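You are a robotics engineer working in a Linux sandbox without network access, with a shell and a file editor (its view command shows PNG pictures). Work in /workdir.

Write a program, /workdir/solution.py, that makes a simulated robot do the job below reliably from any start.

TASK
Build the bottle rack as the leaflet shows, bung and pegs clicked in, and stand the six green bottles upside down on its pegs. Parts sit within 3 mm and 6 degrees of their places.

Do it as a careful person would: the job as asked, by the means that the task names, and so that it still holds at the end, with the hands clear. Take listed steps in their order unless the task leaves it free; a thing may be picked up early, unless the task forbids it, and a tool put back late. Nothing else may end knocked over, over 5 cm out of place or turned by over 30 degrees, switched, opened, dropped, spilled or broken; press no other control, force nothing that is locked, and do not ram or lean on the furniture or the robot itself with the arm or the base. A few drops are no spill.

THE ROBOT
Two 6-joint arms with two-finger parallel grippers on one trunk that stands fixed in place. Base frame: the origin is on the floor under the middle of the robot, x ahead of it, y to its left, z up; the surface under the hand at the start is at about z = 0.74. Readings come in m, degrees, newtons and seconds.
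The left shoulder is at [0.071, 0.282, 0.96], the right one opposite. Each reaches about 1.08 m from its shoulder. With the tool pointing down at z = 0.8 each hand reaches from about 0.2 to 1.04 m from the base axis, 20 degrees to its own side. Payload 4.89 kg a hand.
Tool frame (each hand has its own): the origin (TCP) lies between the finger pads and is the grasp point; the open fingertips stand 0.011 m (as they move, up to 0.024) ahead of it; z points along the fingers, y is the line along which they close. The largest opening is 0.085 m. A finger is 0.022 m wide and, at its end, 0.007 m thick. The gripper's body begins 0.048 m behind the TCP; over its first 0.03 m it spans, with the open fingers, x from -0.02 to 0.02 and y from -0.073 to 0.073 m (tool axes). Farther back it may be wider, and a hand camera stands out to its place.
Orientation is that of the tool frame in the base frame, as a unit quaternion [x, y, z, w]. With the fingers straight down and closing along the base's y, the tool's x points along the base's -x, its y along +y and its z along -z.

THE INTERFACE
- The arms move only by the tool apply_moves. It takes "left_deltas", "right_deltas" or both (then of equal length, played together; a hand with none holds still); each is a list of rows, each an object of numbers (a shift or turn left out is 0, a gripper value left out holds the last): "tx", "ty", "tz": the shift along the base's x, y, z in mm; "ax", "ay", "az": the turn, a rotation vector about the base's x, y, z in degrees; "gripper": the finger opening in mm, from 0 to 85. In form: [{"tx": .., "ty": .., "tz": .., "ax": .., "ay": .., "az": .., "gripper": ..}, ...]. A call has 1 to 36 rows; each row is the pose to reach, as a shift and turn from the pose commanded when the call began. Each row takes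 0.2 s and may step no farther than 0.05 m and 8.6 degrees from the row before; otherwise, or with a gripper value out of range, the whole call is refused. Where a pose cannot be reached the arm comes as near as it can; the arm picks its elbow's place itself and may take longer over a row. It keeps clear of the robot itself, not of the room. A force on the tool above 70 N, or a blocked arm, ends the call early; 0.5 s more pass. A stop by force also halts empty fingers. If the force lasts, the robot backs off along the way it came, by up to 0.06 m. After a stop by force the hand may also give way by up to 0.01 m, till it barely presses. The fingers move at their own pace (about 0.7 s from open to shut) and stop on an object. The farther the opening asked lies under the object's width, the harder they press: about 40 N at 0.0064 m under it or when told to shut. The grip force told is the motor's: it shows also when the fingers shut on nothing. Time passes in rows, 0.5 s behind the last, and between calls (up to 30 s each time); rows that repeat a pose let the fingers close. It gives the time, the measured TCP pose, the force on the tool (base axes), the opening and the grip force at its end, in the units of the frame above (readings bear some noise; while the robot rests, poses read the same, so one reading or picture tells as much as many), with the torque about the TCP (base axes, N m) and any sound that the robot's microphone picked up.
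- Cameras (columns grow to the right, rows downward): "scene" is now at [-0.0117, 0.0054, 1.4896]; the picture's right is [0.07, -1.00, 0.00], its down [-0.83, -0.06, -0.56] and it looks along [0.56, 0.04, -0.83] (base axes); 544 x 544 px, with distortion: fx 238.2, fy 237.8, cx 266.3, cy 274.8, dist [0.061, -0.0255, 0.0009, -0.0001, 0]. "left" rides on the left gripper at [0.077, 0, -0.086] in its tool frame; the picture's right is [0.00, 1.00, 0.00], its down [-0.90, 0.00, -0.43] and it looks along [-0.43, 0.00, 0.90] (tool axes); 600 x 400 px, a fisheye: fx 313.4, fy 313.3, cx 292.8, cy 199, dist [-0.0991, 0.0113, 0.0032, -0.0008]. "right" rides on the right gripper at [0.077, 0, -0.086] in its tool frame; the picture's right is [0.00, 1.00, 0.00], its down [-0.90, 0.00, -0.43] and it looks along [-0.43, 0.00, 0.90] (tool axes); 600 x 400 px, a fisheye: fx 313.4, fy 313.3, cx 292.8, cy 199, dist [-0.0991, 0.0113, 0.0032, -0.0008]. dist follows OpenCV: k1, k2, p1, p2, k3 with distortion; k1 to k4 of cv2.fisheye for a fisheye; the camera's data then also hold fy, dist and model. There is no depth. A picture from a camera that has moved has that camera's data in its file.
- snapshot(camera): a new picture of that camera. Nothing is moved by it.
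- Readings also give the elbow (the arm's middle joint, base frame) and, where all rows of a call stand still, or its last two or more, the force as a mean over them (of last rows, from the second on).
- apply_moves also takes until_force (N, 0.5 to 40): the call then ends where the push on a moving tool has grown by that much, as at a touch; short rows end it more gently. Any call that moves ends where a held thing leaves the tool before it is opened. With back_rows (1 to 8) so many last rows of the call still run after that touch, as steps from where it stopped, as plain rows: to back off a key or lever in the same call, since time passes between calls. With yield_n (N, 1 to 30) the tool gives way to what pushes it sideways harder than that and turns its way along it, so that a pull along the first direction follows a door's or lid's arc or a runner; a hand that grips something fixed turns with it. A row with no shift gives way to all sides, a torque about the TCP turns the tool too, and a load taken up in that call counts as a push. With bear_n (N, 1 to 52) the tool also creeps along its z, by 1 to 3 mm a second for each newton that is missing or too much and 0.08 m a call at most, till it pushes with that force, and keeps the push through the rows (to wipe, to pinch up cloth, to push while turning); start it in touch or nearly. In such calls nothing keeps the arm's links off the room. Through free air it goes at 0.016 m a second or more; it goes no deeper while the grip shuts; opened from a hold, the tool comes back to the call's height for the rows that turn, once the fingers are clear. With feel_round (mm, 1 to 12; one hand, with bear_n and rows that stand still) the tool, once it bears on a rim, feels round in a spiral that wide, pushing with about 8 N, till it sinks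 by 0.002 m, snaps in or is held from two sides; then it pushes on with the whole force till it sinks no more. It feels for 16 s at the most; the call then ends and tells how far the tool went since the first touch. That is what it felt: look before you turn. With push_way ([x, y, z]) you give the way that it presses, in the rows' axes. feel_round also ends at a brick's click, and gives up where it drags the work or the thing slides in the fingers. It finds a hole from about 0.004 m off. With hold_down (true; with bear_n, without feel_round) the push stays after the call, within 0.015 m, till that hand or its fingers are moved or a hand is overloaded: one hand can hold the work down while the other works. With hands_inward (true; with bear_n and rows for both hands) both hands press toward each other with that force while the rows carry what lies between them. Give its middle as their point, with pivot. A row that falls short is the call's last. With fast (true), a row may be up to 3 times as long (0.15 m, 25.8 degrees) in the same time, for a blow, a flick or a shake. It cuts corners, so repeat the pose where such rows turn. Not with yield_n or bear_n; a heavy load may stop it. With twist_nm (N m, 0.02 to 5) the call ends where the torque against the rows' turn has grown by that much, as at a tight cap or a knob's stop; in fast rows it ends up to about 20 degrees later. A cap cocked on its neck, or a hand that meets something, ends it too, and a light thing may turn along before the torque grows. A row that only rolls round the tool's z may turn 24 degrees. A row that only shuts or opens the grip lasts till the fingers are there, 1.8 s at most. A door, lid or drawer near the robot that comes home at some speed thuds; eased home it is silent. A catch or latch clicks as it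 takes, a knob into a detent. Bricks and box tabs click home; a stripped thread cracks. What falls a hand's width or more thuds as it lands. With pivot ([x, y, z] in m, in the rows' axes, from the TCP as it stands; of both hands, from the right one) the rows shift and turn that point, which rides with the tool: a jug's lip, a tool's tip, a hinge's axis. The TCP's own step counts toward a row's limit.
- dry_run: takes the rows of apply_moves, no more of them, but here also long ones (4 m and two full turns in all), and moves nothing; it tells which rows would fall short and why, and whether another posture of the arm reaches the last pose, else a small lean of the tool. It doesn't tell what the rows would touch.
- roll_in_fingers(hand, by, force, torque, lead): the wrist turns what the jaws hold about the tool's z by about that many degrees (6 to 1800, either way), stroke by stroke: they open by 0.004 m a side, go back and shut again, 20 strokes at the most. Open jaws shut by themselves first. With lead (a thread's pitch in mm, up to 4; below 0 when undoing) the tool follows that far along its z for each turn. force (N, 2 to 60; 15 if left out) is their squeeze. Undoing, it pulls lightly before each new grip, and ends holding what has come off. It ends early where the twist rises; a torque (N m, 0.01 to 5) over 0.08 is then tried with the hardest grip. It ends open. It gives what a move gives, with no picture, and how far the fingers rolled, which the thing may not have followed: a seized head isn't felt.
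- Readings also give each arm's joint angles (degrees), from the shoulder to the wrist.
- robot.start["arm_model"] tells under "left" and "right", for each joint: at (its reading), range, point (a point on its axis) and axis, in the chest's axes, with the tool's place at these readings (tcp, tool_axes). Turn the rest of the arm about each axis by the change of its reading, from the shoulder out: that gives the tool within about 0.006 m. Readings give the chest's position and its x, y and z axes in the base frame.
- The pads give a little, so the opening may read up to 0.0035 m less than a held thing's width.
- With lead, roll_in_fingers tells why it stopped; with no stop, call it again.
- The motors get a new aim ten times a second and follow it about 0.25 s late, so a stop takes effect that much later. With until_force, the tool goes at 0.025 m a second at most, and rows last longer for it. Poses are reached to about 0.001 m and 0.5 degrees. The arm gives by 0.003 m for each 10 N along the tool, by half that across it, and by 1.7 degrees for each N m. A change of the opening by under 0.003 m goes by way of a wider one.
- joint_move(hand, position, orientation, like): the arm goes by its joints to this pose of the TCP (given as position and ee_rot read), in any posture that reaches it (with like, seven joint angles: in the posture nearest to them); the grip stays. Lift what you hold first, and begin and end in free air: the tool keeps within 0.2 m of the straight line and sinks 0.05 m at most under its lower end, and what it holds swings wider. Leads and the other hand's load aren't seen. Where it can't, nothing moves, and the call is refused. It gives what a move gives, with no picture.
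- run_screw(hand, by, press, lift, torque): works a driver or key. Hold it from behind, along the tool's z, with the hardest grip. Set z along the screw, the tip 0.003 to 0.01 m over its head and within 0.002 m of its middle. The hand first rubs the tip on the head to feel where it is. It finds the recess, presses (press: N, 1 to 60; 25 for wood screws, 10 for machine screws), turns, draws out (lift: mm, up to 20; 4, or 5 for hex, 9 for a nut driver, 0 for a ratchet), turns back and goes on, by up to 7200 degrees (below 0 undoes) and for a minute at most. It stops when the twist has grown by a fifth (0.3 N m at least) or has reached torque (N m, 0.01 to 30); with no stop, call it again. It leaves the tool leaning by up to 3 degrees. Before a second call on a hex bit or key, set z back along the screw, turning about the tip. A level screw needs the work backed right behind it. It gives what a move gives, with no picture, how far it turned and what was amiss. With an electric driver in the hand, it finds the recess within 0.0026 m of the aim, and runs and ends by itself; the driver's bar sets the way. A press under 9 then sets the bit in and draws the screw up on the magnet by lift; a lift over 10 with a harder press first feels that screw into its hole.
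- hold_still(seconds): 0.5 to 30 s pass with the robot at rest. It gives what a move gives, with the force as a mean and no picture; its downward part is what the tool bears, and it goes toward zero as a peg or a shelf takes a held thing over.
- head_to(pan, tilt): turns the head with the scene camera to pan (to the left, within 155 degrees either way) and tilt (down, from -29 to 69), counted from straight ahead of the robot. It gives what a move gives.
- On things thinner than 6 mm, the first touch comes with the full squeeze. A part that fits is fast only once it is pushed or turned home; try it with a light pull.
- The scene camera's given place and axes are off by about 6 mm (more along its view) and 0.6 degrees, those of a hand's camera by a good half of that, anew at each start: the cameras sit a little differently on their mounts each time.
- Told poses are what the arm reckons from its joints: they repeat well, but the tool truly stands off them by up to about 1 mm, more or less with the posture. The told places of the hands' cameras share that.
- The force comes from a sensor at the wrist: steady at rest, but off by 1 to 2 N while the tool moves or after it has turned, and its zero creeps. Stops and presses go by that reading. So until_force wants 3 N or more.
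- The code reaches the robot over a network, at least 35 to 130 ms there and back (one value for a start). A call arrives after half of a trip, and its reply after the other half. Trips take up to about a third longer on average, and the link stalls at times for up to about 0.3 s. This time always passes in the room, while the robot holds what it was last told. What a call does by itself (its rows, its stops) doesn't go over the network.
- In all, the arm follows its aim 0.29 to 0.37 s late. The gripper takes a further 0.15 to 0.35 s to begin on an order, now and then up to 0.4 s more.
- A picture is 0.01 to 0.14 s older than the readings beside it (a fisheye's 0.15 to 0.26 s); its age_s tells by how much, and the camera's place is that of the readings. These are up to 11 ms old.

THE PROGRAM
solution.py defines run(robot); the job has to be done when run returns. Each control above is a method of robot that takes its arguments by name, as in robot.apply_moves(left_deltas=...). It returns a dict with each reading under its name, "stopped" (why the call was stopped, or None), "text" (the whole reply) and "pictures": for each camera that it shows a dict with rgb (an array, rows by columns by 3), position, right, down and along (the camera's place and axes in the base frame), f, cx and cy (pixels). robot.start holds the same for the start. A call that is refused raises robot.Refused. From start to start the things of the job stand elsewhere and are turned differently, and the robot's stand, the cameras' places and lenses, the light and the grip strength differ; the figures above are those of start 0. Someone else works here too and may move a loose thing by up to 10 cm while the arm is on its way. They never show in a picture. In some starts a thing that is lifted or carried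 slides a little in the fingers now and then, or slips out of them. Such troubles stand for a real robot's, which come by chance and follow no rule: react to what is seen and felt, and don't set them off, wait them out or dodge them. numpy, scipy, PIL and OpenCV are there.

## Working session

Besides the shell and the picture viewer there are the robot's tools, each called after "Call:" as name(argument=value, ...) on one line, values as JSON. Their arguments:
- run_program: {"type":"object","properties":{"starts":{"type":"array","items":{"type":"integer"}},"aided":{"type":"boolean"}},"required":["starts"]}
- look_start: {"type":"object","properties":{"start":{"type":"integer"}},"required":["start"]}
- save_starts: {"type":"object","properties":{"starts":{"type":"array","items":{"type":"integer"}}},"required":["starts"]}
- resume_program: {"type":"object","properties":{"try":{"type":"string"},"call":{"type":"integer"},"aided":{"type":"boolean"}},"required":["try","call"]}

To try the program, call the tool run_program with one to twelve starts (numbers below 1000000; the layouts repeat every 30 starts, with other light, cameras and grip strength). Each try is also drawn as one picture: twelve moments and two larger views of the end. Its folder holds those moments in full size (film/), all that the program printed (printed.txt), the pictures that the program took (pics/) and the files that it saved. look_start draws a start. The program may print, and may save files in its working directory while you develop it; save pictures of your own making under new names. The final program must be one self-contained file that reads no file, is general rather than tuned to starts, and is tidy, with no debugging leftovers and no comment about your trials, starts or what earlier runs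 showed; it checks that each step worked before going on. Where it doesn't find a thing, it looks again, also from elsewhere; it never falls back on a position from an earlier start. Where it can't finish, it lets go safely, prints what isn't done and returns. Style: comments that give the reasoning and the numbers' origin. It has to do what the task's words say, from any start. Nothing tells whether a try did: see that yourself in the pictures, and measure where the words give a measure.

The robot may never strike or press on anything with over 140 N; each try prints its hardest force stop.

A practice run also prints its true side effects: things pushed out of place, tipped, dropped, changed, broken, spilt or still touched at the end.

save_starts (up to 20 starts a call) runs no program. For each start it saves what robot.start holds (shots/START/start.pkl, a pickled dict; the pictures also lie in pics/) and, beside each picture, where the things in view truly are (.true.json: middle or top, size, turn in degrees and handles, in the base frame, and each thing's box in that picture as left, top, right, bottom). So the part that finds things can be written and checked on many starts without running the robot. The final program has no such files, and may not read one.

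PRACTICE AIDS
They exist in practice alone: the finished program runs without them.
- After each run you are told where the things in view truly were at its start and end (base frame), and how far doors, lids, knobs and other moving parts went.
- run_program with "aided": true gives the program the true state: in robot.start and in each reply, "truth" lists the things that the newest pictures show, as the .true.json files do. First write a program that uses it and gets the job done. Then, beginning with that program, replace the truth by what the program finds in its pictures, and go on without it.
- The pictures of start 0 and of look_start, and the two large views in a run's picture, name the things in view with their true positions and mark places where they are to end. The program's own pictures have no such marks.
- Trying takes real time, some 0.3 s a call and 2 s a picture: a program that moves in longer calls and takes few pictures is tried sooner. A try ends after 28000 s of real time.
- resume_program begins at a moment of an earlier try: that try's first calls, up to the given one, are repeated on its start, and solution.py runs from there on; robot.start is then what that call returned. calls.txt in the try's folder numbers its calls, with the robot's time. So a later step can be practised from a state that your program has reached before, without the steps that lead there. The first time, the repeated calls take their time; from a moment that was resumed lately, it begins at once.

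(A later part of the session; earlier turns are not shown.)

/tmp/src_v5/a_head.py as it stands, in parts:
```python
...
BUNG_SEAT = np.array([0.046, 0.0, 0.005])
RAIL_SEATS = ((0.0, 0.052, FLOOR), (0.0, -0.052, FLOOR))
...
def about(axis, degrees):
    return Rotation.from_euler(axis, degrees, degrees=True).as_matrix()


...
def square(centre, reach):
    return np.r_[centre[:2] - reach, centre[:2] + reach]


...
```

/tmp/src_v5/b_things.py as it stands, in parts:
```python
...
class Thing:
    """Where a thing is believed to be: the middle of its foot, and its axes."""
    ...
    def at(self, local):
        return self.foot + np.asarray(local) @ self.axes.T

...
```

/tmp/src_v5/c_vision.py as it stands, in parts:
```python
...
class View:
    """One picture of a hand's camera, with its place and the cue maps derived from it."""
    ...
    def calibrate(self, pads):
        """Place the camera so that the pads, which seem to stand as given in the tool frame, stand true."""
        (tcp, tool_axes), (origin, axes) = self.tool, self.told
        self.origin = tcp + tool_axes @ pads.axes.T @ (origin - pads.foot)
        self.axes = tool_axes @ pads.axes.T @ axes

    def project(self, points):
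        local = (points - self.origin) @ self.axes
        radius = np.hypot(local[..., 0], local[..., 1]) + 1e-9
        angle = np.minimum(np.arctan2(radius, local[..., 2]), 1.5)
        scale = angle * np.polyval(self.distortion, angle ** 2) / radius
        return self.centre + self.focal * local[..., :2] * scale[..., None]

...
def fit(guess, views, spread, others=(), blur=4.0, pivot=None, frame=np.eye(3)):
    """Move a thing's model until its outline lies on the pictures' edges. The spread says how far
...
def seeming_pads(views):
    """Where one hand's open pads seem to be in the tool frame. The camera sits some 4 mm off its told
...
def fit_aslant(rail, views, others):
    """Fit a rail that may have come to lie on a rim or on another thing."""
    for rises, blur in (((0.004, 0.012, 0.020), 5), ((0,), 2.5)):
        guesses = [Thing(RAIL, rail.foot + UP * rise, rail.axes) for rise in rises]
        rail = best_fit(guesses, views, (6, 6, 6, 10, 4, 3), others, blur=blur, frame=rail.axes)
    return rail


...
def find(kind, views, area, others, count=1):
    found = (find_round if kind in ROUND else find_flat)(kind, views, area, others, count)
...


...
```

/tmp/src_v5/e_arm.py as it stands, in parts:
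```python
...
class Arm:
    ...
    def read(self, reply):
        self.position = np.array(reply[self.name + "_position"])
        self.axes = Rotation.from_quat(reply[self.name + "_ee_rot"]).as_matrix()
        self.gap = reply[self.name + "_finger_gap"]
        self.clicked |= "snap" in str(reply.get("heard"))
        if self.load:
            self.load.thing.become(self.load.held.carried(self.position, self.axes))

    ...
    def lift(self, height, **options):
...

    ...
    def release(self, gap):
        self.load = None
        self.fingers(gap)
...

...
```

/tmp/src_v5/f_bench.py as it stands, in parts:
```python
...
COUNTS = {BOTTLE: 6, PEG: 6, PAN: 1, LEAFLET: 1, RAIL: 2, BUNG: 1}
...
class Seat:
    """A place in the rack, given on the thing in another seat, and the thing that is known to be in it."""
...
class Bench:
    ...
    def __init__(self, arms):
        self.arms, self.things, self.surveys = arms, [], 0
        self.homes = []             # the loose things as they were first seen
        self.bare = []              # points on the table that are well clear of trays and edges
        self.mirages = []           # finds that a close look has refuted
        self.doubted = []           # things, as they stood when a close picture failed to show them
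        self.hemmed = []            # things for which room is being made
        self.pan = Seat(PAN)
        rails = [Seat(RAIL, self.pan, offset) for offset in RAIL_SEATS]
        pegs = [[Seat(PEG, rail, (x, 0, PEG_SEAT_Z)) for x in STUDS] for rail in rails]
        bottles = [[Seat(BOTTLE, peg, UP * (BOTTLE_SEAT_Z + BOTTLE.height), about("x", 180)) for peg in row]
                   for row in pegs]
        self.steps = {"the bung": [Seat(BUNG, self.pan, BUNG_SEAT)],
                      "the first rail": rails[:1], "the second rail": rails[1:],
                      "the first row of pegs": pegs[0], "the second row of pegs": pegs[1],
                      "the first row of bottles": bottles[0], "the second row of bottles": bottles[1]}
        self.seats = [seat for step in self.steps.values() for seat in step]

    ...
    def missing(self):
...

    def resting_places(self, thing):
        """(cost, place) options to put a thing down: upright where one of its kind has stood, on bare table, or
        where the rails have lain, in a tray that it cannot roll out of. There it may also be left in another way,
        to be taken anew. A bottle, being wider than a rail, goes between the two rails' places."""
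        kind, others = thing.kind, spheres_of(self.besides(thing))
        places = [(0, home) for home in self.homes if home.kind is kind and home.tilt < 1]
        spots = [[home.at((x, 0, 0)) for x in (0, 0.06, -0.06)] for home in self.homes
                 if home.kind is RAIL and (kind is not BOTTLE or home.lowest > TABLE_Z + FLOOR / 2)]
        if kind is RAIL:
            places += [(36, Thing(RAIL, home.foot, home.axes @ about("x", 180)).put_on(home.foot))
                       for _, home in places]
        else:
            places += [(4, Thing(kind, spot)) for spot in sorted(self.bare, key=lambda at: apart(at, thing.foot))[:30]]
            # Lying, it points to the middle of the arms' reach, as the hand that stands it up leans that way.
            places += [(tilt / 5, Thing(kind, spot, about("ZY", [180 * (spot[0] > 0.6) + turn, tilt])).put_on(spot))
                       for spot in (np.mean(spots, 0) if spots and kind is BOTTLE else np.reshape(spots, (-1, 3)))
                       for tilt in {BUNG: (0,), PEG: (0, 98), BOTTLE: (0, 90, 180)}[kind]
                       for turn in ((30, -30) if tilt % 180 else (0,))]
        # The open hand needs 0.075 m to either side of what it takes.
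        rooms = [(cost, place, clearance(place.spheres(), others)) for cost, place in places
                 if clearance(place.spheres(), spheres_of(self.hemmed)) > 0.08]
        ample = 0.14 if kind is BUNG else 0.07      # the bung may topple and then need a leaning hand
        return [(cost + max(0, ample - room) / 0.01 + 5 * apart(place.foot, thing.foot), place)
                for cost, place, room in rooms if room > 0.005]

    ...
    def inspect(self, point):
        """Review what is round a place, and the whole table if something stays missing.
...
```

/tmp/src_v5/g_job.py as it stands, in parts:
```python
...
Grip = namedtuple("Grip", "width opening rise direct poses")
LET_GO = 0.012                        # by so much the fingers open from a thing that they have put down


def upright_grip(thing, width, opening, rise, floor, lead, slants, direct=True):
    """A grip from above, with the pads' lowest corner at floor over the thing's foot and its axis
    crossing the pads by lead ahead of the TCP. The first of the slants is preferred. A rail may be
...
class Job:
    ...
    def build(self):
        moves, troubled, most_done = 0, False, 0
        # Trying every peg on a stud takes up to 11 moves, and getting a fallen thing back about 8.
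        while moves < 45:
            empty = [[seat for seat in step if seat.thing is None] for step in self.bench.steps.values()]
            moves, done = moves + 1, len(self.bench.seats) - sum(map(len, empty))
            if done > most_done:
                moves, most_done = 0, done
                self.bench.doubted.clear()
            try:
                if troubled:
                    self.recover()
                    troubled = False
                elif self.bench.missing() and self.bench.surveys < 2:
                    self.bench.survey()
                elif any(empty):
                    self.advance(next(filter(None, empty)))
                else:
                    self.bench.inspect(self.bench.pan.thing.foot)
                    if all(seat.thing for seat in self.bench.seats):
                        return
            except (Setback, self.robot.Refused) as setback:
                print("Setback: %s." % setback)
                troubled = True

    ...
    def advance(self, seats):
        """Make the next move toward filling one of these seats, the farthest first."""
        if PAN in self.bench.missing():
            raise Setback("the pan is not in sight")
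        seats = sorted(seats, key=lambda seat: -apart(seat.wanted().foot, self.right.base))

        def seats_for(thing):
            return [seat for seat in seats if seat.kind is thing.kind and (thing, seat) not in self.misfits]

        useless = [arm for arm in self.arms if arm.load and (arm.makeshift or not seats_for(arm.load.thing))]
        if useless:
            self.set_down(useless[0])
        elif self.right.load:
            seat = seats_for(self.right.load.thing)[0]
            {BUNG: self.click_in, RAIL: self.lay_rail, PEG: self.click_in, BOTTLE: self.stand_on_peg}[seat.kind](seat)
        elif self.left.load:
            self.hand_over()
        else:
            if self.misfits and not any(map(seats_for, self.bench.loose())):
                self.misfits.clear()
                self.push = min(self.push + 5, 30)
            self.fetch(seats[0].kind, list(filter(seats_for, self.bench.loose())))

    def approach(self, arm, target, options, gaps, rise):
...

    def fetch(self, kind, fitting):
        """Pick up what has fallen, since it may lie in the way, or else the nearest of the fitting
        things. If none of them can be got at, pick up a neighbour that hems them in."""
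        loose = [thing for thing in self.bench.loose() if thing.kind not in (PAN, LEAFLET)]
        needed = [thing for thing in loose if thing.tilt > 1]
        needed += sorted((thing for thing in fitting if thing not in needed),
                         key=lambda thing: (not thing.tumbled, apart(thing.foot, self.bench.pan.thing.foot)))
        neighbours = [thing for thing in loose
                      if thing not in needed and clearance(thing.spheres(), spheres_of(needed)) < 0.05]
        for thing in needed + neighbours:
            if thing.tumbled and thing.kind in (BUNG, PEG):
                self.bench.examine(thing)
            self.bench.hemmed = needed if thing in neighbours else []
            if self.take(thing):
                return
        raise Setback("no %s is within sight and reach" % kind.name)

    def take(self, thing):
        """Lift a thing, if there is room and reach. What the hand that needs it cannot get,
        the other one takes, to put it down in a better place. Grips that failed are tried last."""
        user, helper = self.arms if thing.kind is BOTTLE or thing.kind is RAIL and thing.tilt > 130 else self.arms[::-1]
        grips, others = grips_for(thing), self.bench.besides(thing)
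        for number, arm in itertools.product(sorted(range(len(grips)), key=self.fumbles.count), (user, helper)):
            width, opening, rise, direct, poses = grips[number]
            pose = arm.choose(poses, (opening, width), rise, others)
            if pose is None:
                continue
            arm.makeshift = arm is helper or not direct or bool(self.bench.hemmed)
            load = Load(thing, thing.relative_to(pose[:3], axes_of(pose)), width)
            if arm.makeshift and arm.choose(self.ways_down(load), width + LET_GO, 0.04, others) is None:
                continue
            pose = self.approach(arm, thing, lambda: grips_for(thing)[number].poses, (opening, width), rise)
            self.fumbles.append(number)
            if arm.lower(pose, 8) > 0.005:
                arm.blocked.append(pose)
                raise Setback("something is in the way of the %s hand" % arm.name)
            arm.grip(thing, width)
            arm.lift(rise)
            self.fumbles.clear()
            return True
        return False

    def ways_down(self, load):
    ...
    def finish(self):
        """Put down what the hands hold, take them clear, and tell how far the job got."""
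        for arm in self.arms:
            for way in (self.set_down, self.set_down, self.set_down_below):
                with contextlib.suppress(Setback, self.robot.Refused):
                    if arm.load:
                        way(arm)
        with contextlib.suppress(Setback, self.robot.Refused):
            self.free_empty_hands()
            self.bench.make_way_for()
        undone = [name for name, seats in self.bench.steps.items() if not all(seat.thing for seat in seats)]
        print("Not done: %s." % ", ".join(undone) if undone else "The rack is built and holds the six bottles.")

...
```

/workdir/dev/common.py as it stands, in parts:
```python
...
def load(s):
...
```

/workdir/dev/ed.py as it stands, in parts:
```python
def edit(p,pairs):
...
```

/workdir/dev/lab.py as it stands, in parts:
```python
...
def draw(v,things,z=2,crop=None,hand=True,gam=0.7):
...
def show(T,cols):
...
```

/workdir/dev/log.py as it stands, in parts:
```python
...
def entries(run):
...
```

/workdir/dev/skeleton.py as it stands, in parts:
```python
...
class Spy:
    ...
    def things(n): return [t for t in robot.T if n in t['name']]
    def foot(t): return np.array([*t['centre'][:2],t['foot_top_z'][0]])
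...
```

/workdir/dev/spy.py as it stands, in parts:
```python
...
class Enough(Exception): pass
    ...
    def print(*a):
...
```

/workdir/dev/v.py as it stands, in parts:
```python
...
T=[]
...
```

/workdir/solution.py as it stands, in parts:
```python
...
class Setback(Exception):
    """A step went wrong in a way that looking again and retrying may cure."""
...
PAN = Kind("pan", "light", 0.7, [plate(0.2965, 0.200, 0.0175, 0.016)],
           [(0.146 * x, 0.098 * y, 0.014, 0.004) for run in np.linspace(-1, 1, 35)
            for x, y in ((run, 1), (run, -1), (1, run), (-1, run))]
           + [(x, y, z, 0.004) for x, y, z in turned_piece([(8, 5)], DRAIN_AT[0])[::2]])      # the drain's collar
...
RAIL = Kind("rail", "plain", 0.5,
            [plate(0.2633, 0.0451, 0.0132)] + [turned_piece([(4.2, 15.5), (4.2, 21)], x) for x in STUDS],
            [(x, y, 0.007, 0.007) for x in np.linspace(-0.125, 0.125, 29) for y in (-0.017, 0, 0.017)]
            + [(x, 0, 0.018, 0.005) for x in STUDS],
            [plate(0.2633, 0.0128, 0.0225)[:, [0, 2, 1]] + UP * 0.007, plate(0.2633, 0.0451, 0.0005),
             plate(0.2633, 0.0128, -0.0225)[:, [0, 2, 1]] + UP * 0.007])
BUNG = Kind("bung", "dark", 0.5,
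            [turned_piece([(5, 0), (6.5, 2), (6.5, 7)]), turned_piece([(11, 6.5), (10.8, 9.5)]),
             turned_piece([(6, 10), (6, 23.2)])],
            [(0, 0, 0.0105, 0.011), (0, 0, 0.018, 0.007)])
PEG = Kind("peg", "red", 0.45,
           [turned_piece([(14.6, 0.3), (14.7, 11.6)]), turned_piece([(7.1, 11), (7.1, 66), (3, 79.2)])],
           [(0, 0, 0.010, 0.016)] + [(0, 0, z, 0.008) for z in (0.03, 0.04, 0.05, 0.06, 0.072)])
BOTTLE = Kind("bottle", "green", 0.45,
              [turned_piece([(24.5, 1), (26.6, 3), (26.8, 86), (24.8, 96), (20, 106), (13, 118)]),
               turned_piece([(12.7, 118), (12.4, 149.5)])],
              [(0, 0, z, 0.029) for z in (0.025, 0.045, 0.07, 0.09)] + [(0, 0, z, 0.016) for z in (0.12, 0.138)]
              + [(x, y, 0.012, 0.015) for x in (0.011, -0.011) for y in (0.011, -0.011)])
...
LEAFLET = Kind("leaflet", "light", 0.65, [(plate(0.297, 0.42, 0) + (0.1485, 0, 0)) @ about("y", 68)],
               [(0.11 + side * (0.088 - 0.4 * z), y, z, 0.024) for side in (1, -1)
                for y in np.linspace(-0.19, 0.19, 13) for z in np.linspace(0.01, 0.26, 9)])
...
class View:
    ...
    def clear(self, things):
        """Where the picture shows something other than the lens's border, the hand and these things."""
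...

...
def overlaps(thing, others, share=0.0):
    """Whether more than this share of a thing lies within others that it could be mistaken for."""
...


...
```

```bash
cd /workdir && python - <<'E'
exec(open('dev/ed.py').read())
edit('src/e_arm.py',[('''        self.clicked |= "snap"''','''        self.pull = -reply.get(self.name + "_mean force", reply[self.name + "_wrist_force"])[2]
        self.clicked |= "snap"''')])
edit('src/f_bench.py',[('''        self.pan = Seat(PAN)
''','''        self.snagged = []           # things, as they stood when something else came up with them
        self.pan = Seat(PAN)
'''),
('''    def resting_places(self, thing):''','''    def is_stuck(self, thing):
        return sum(overlaps(thing, [other]) for other in self.snagged) > 1

    def next_seats(self):
        """The empty seats of the first step that is not done, leaving out what a stuck thing makes impossible."""
        spent = [seat.kind for seat in self.seats if seat.thing] + [t.kind for t in self.loose() if self.is_stuck(t)]
        steps = [[seat for seat in step if seat.base.thing and not seat.thing] for step in self.steps.values()
                 if spent.count(step[0].kind) < COUNTS[step[0].kind]]
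        return next(filter(None, steps), [])

    def resting_places(self, thing):''')])
edit('src/g_job.py',[('''            empty = [[seat for seat in step if seat.thing is None] for step in self.bench.steps.values()]
            moves, done = moves + 1, len(self.bench.seats) - sum(map(len, empty))
''','''            moves, done = moves + 1, sum(bool(seat.thing) for seat in self.bench.seats)
'''),
('''                elif any(empty):
                    self.advance(next(filter(None, empty)))
                else:
                    self.bench.inspect(self.bench.pan.thing.foot)
                    if all(seat.thing for seat in self.bench.seats):
''','''                elif PAN in self.bench.missing():
                    raise Setback("the pan is not in sight")
                elif self.bench.next_seats():
                    self.advance(self.bench.next_seats())
                else:
                    self.bench.inspect(self.bench.pan.thing.foot)
                    if not self.bench.next_seats():
'''),
('''        if PAN in self.bench.missing():
            raise Setback("the pan is not in sight")
        seats = sorted''','''        seats = sorted'''),
('''            if self.misfits and not any(map(seats_for, self.bench.loose())):
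                self.misfits.clear()
                self.push = min(self.push + 5, 30)
            self.fetch(seats[0].kind, list(filter(seats_for, self.bench.loose())))
''','''            parts = [thing for thing in self.bench.loose() if thing.kind in WEIGHTS and not self.bench.is_stuck(thing)]
            if self.misfits and not any(map(seats_for, parts)):
                self.misfits.clear()
                self.push = min(self.push + 5, 30)
            self.fetch(seats[0].kind, parts, list(filter(seats_for, parts)))
'''),
('''    def fetch(self, kind, fitting):
        """Pick up what has fallen, since it may lie in the way, or else the nearest of the fitting
        things. If none of them can be got at, pick up a neighbour that hems them in."""
        loose = [thing for thing in self.bench.loose() if thing.kind not in (PAN, LEAFLET)]
        needed = [thing for thing in loose if thing.tilt > 1]
''','''    def fetch(self, kind, parts, fitting):
        """Pick up a part that has fallen, since it may lie in the way, or else the nearest of the
        fitting ones. If none of them can be got at, pick up a neighbour that hems them in."""
        needed = [thing for thing in parts if thing.tilt > 1]
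'''),
('''        neighbours = [thing for thing in loose
''','''        neighbours = [thing for thing in parts
'''),
('''            arm.lift(rise)
            self.fumbles.clear()
            return True
        return False
''','''            self.lift_off(arm, rise)
            self.fumbles.clear()
            return True
        return False

    def lift_off(self, arm, rise):
        """Lift the load, weighing it on the way. A thing that is jammed on a tray or in the pan would drag that over
        the table, so it is put back. Either adds 3 N or more, while the reading is good to about 1 N."""
        thing, idle = arm.load.thing, max(arm.pull, 0)      # less than zero means that the grip presses it down
        arm.lift(0.02, settle=3)
        if arm.pull - idle > WEIGHTS[thing.kind] + 2.2:
            arm.lift(-0.02)
            arm.release(arm.load.gap + LET_GO)
            self.bench.snagged.append(copy.copy(thing))
            raise Setback("a %s is stuck to what it stands on" % thing.kind.name)
        arm.lift(rise - 0.02)
'''),
('''have put down


def upright''','''have put down
WEIGHTS = {BUNG: 0.1, RAIL: 0.8, PEG: 0.2, BOTTLE: 1.7}      # N, as the wrist feels them


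def upright'''),
('''        undone = [name for name, seats in self.bench.steps.items() if not all(seat.thing for seat in seats)]
''','''        undone = ["%s (%d of %d in place)" % (name, sum(bool(seat.thing) for seat in seats), len(seats))
                  for name, seats in self.bench.steps.items() if not all(seat.thing for seat in seats)]
''')])
E
sh dev/build.sh; awk 'length>120' solution.py; grep -n "_finger_gap" dev/mock.py dev/*.py | head; sed -n 26,90p runs/026_start120/calls.txt | tr '\n' ';'; ls runs/026_start120/pics | grep png | sed -n 11,32p | tr '\n' ' '
```

```text
built
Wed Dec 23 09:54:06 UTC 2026
dev/mock.py:42:        for h,(p,R) in s.P.items(): r.update({h+'_position':list(p),h+'_ee_rot':Rotation.from_matrix(R).as_quat(),h+'_finger_gap':s.g[h]})
dev/base.py:59:        print(tag,'t',l['time_s'],'p',l[h+'_position'],'err',np.round(1000*(np.array(l[h+'_position'])-s.cmd[h][0]),1),'F',l[h+'_wrist_force'],'T',l[h+'_ft_torque'],'gap',l[h+'_finger_gap'],l[h+'_grip_force'],l['stopped'],{k:v for k,v in l.items() if 'sound' in k or 'heard' in k})
dev/base.py:102:        l=b.last; print(t,l['time_s'],l[h+'_position'],'F',l[h+'_wrist_force'],l[h+'_ft_torque'],'g',l[h+'_finger_gap'],l[h+'_grip_force'],[e[:260] for e in extra(l) if 'as was asked' not in e])
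dev/lab.py:41:        d=st['pictures'][h]; v=View(d,np.array(st[h+'_position']),Rotation.from_quat(st[h+'_ee_rot']).as_matrix(),st[h+'_finger_gap'])
dev/lab.py:42:        v.d=d; v.name=f'{s} {h}'; v.side=h; v.truth=[true_thing(t) for t in common.truth(s)]; v.gap=st[h+'_finger_gap']; out.append(v)
dev/log.py:15:    v=View(d,np.array(m[h+'_position']),Rotation.from_quat(m[h+'_ee_rot']).as_matrix(),m[h+'_finger_gap']); v.d=d; v.name=str(n); v.side=h
dev/log.py:24:        if h+'_position' in r: s+=' %s %s g%.0f F%s'%(h[0],' '.join('%.0f'%x for x in pose_of(r[h+'_position'],Rotation.from_quat(r[h+'_ee_rot']).as_matrix())*[1e3,1e3,1e3,1,1,1]),r[h+'_finger_gap']*1e3,np.round(r[h+'_wrist_force']).astype(int))
dev/mock.py:42:        for h,(p,R) in s.P.items(): r.update({h+'_position':list(p),h+'_ee_rot':Rotation.from_matrix(R).as_quat(),h+'_finger_gap':s.g[h]})
dev/skeleton.py:27:                if h in s.rel and np.linalg.norm(rel-s.rel[h])>0.0022: print('  !SLID call',s.n,r['time_s'],h,t['name'],'tool',((rel-s.rel[h])*1000).round(1),'world',(R@(rel-s.rel[h])*1000).round(1),'tilt',t['tilt'],'at',t['centre'],'gap',r[h+'_finger_gap'],'tcp',prev[h+'_position'],r[h+'_position'])
26 77.2 s apply_moves;27 80.3 s apply_moves;28 80.4 s snapshot;29 83.9 s apply_moves;30 86.3 s apply_moves;31 87.9 s apply_moves;32 92.5 s apply_moves;33 92.6 s snapshot;34 94.6 s apply_moves;35 96.7 s apply_moves;36 98.3 s apply_moves;37 99.7 s apply_moves;38 104.0 s apply_moves;39 104.1 s snapshot;40 107.0 s apply_moves;41 107.1 s snapshot;42 110.0 s apply_moves;43 110.1 s snapshot;44 118.2 s hold_still;45 122.6 s apply_moves;46 122.8 s snapshot;47 125.6 s apply_moves;48 125.8 s snapshot;49 128.7 s apply_moves;50 128.8 s snapshot;51 134.8 s apply_moves;52 134.9 s snapshot;53 138.3 s apply_moves;54 140.6 s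 apply_moves;55 142.3 s apply_moves;56 147.0 s apply_moves;57 147.1 s snapshot;58 149.0 s apply_moves;59 150.4 s apply_moves;60 152.5 s apply_moves;61 154.1 s apply_moves;62 155.6 s apply_moves;63 160.4 s apply_moves;64 160.6 s snapshot;65 163.4 s apply_moves;66 163.6 s snapshot;67 166.5 s apply_moves;68 166.7 s snapshot;69 172.3 s apply_moves;70 172.6 s snapshot;71 176.5 s apply_moves;72 178.6 s apply_moves;73 180.4 s apply_moves;74 183.1 s apply_moves;75 183.2 s snapshot;76 185.1 s apply_moves;77 186.5 s apply_moves;78 190.0 s apply_moves;79 191.4 s apply_moves;80 193.5 s apply_moves;81 193.7 s snapshot;82 195.6 s apply_moves;83 197.0 s apply_moves;84 200.4 s apply_moves;85 202.1 s apply_moves;86 203.9 s apply_moves;87 207.7 s apply_moves;88 207.9 s snapshot;89 211.9 s apply_moves;90 213.7 s apply_moves;020_right.png 026_right.png 035_right.png 043_right.png 051_right.png 053_right.png 056_right.png 060_right.png 063_right.png 065_right.png 068_right.png 074_right.png 083_right.png 085_right.png 087_right.png 090_right.png 096_right.png 103_right.png 111_right.png 117_right.png 125_right.png 131_right.png 
```

```bash
cd /workdir && python dev/v.py 026_start120 1 3 1 pics/026_right.png pics/043_right.png pics/051_right.png pics/053_right.png pics/056_right.png pics/063_right.png
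```

```text
(no output)
```

View /workdir/view/v.png

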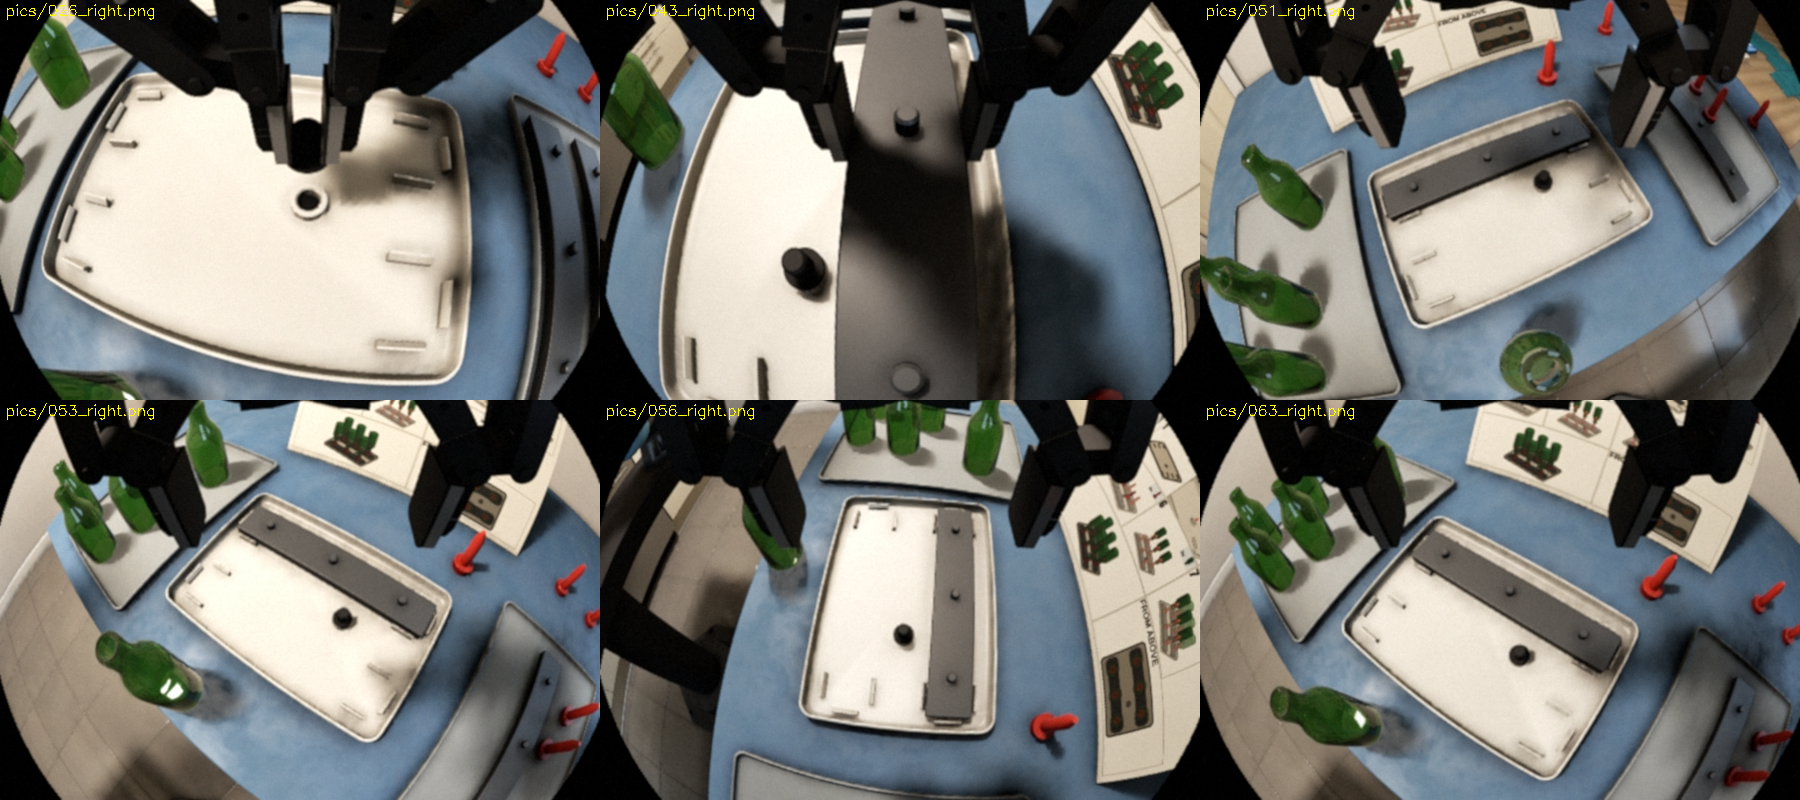

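```bash
cd /workdir && cat > /tmp/p.py <<'E'
__name__='x'
exec(open('/workdir/dev/log.py').read())
import glob,os,collections
for f in sorted(glob.glob('/workdir/runs/%s*/log.pkl'%sys.argv[1])):
    run=f.split('/')[-2]
    L=entries(run); last=None; out=[]; acts=[]; first=None
    for e in L:
        acts+= [s for s in e.get('stack',[]) if s in('click_in','lay_rail','stand_on_peg','take','set_down')]
        if e['call'] not in('snapshot','start'): continue
        p=[t for t in e['reply'].get('truth',[]) if t['name']=='drip pan']
        if not p: continue
        c=np.array(p[0]['centre'][:2])*1000; first=c if first is None else first
        if last is not None and np.abs(c-last).max()>.5:
            d=about('z',-p[0]['yaw'])[:2,:2]@(c-last)
            out.append('%d %s(%.0f,%.0f)'%(e['n'],acts[0][:5] if acts else '?',*d))
        last=c; acts=[]
    print(run,'total %.1f'%np.linalg.norm(last-first),' '.join(out))
E
python /tmp/p.py 025; python /tmp/p.py 016;  python /tmp/p.py 024
```

```text
025_start26 total 0.0 
025_start27 total 3.0 28 click(0,1) 66 lay_r(1,-0) 164 click(1,-0) 192 click(-0,-1) 233 click(1,-0)
025_start46 total 2.2 27 click(-1,-0) 78 click(-1,-0) 84 click(-0,1)
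025_start47 total 2.2 27 click(-0,-1) 93 click(0,1) 270 set_d(1,2)
025_start48 total 5.1 28 click(1,-1) 85 click(-1,0) 138 click(1,-0) 172 click(-1,0) 201 click(1,-0) 322 take(-0,-4)
025_start50 total 1.0 170 click(-1,0)
025_start51 total 1.4 28 click(-1,0) 76 click(-0,-1)
025_start52 total 0.0 241 click(-1,0) 252 click(1,-0)
025_start53 total 0.0 75 click(-1,-0) 99 click(-0,1) 109 click(1,-1)
025_start54 total 1.0 28 click(-1,-0)
016_start0 total 1.4 40 lay_r(-1,0) 93 click(0,1)
016_start10 total 12.6 26 click(12,-4)
016_start13 total 1.0 28 click(-1,-0) 41 lay_r(1,0) 139 click(-1,-0)
016_start25 total 1.4 111 click(1,0) 153 click(-0,1)
016_start3 total 1.0 28 click(-0,1)
016_start7 total 1.4 39 lay_r(0,1) 119 click(1,-0) 131 click(-1,0) 321 stand(1,-0)
024_start16 total 2.2 28 click(1,1) 67 lay_r(1,0)
024_start17 total 0.0 
024_start18 total 1.0 28 click(0,1)
024_start20 total 1.0 35 take(-0,-1)
024_start21 total 0.0 
024_start22 total 1.0 68 lay_r(-1,0)
024_start23 total 1.0 27 click(1,0)
024_start24 total 1.0 27 click(1,0)
```

View /workdir/runs/026_start120/film.png

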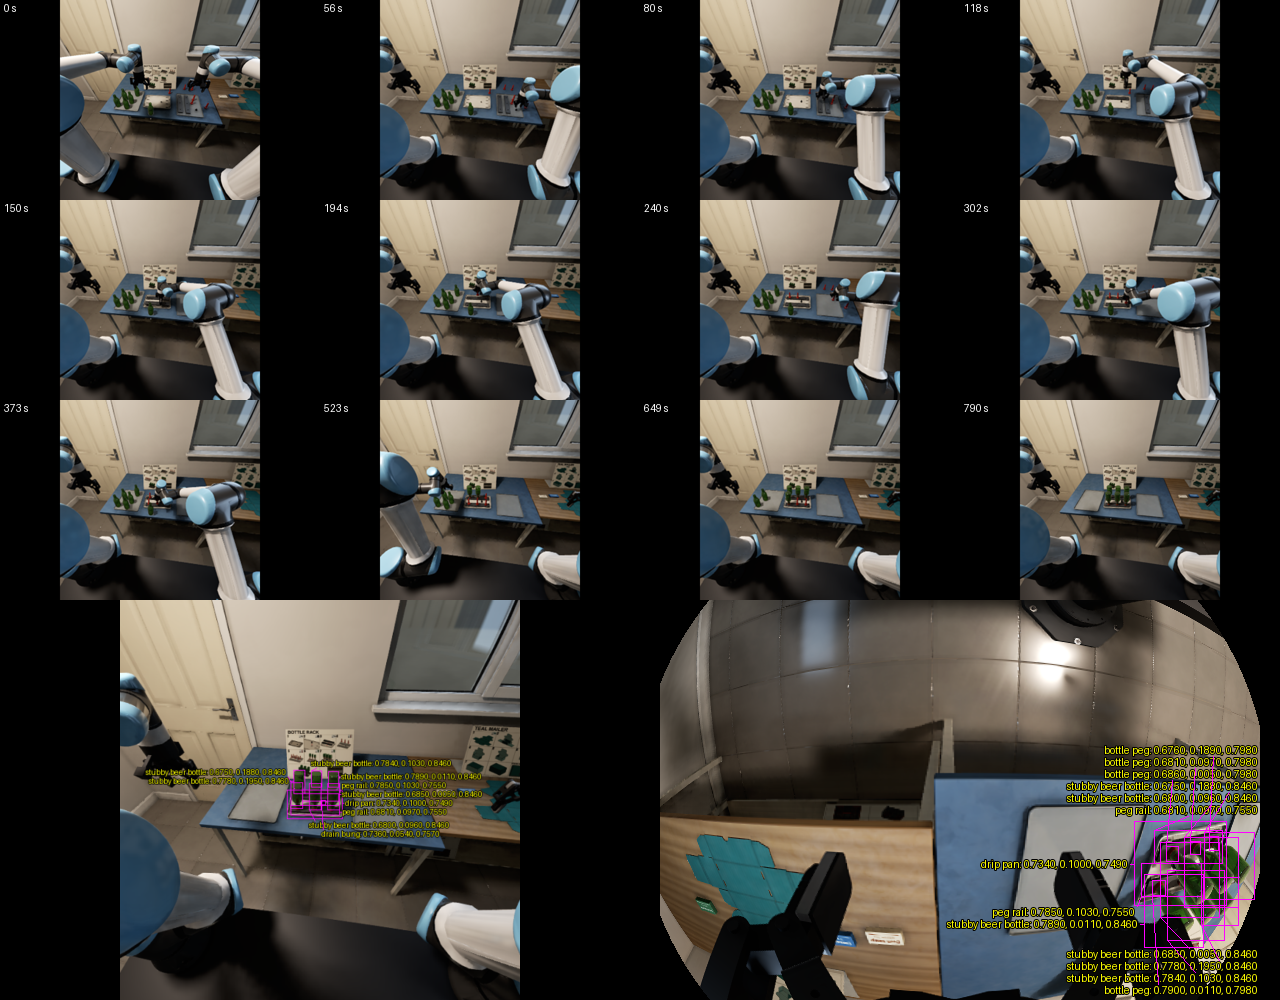

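```bash
cd /workdir && cat runs/026_start120/pics/051_right.json; echo; cat > dev/replay.py <<'E'
"""views of an unaided run from its pics/: vs=load(run); vs['051_right']"""
__name__='x'
exec(open('/workdir/dev/log.py').read())
import json,glob,os
def load(run,gaps={}):
    st=pickle.load(open('/workdir/shots/%d/start.pkl'%(int(run.split('start')[1])%30),'rb')); V={}
    for f in sorted(glob.glob(f'/workdir/runs/{run}/pics/*t.png')):
        name=os.path.basename(f)[:-4]; h=name[4:]
        if name[:3]=='000': continue
        d=json.load(open(f[:-3]+'json')); d['rgb']=cv2.imread(f)[:,:,::-1]
        o,a=View(st['pictures'][h],np.array(st[h+'_position']),Rotation.from_quat(st[h+'_ee_rot']).as_matrix(),0.085).told
        V[name]=(d,o,a)
    pads={}
    def get(name,gap=0.085):
        d,o,a=V[name]; R=np.array([d[k] for k in('right','down','along')]).T@a.T
        v=View(d,np.array(d['position'])-R@o,R,gap); v.d=d; v.name=name; v.side=name[4:]
        if v.side in pads: v.calibrate(pads[v.side])
        return v
    for h,n in(('left',3),('right',4)): pads[h]=seeming_pads([get(k) for k in [k for k in V if k[4:]==h][:n]])
    get.names=list(V)
    return get
E
cat > /tmp/r.py <<'E'
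exec(open('/workdir/dev/replay.py').read())
g=load('026_start120')
for names in (['051_right','053_right','056_right'],['060_right','063_right','065_right']):
  for y in (0.105,0.102,0.100):
    vs=[g(n) for n in names]
    pan=Thing(PAN,(0.735,y,0.74),about('z',-87)); rail=Thing(RAIL,pan.at(RAIL_SEATS[0]),pan.axes); bung=Thing(BUNG,pan.at(BUNG_SEAT))
    p=fit(pan,vs,(3,3,0,0,0,1),[rail,bung],4); r=fit(rail,vs,(3,3,0,0,0,1),[pan,bung],2.5)
    print(y,p.foot.round(4),round(p.yaw,1),round(p.match,2),r.foot.round(4),round(r.yaw,1),round(r.match,2),((r.foot-p.at(RAIL_SEATS[0]))*1000).round(1))
v=g('043_right',0.046)
pan=Thing(PAN,(0.735,0.105,0.74),about('z',-87))
E
python /tmp/r.py
```

```text
{"position": [0.594, 0.1605, 1.0653], "right": [0.3792, 0.9254, -0.0019], "down": [0.8372, -0.3422, 0.4267], "along": [0.3942, -0.1634, -0.9044], "f": 313.4, "cx": 292.8, "cy": 199.0, "fy": 313.3, "dist": [-0.0991, 0.0113, 0.0032, -0.0008], "model": "fisheye", "age_s": 0.182}
0.105 [0.73 0.1  0.74] -87.3 0.8 [0.79 0.1  0.74] -87.0 0.59 [-0.  -0.2  0. ]
0.102 [0.73 0.1  0.74] -87.3 0.8 [0.79 0.1  0.74] -87.0 0.59 [-0.  -0.2  0. ]
0.1 [0.73 0.1  0.74] -87.3 0.8 [0.79 0.1  0.74] -87.0 0.59 [-0.  -0.3  0. ]
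0.105 [0.73 0.1  0.74] -87.3 0.81 [0.79 0.1  0.74] -87.2 0.67 [0.2 0.1 0. ]
0.102 [0.73 0.1  0.74] -87.3 0.81 [0.79 0.1  0.74] -87.2 0.67 [0.2 0.1 0. ]
0.1 [0.73 0.1  0.74] -87.3 0.81 [0.79 0.1  0.74] -87.2 0.67 [ 0.2  0.1 -0. ]
```

```bash
cd /workdir && cat dev/seat.py; cat > /tmp/r.py <<'E'
exec(open('/workdir/dev/replay.py').read())
np.set_printoptions(precision=4)
g=load('026_start120')
names=['051_right','053_right','056_right']
vs=[g(n) for n in names]
pan=Thing(PAN,(0.735,0.103,0.74),about('z',-87)); rail=Thing(RAIL,pan.at(RAIL_SEATS[0]),pan.axes); bung=Thing(BUNG,pan.at(BUNG_SEAT))
other=Thing(RAIL,(0.735,-0.224,0.744))
p=fit(pan,vs,(3,3,0,0,0,1),[rail,bung],4); r=fit(rail,vs,(3,3,0,0,0,1),[pan,bung],2.5)
print(p.foot,r.foot,r.match)
for t in find(RAIL,vs,square(pan.foot,.3),[p,bung,other]): print(t.foot,t.yaw,t.tilt,t.match,t.seen)
a=fit_aslant(r,vs,[p,bung]); print(a.foot,a.yaw,a.tilt,a.match)
for v in vs: x=fit(rail,[v],(3,3,0,0,0,1),[pan,bung],2.5); print(x.foot,x.match)
ims=[]
for v in vs:
    c=v.project(r.middle).astype(int); crop=(max(c[0]-120,0),max(c[1]-120,0),c[0]+120,c[1]+120)
    ims+=[draw(v,[r],3,hand=False,crop=crop)]
for v in vs:
    c=v.project(r.middle).astype(int); crop=(max(c[0]-120,0),max(c[1]-120,0),c[0]+120,c[1]+120)
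    ims+=[draw(v,[t],3,hand=False,crop=crop)]
show(ims,3)
E
python /tmp/r.py
```

```text
import sys; A=sys.argv[1:]; sys.argv=['x']
exec(open('/workdir/dev/bung.py').read())
for f in sorted(glob.glob('/workdir/runs/02[45]*/log.pkl')):
    run=f.split('/')[-2]; L=[]; fh=open(f,'rb')
    try:
        for _ in range(110): L.append(pickle.load(fh))
    except EOFError: pass
    s=run
    for tag,ns in groups(L):
        if 'lay_rail' not in L[ns[0]]['stack'] or tag!='inspect': continue
        B=belief_at(L,ns[0]); V=[view_at(L,n) for n in ns]; pan=[b for b in B if b.kind is PAN][0]
        p=fit(pan,V,(3,3,0,0,0,1),[b for b in B if b is not pan]); s+=' | pan %.2f'%p.match
        for r in B:
            if r.kind is RAIL and apart(r.foot,pan.foot)<.06:
                w=r.relative_to(pan.foot,pan.axes).carried(p.foot,p.axes); O=[b for b in B if b is not r]; ends=[(0.13,0,0),(-0.13,0,0)]
                for g in (r,w):
                    x=fit(g,V,(3,3,0,0,0,1),O,2.5); s+=' %.1f(%.2f)'%(cdist(x.at(ends),w.at(ends)).min(1).max()*1e3,x.match)
                s+=','
    print(s,flush=True)
[0.7332 0.1021 0.74  ] [0.7851 0.1044 0.744 ] 0.5886671071832947
[0.7896 0.1056 0.7435] -87.34996227729731 0.0 0.9156169328457745 2.9999999999999996
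[0.7899 0.1058 0.7354] -87.56313160685161 0.7469756139260462 0.9135831862421392
[0.7839 0.1076 0.744 ] 0.954091307412377
[0.7857 0.1018 0.744 ] 0.9651714507317577
[0.7892 0.1048 0.744 ] 0.8826628716423837Traceback (most recent call last):
  File "/tmp/r.py", line 16, in <module>
    ims+=[draw(v,[r],3,hand=False,crop=crop)]
          ~~~~^^^^^^^^^^^^^^^^^^^^^^^^^^^^^^
  File "<string>", line 29, in draw
ValueError: too many values to unpack (expected 2)
```

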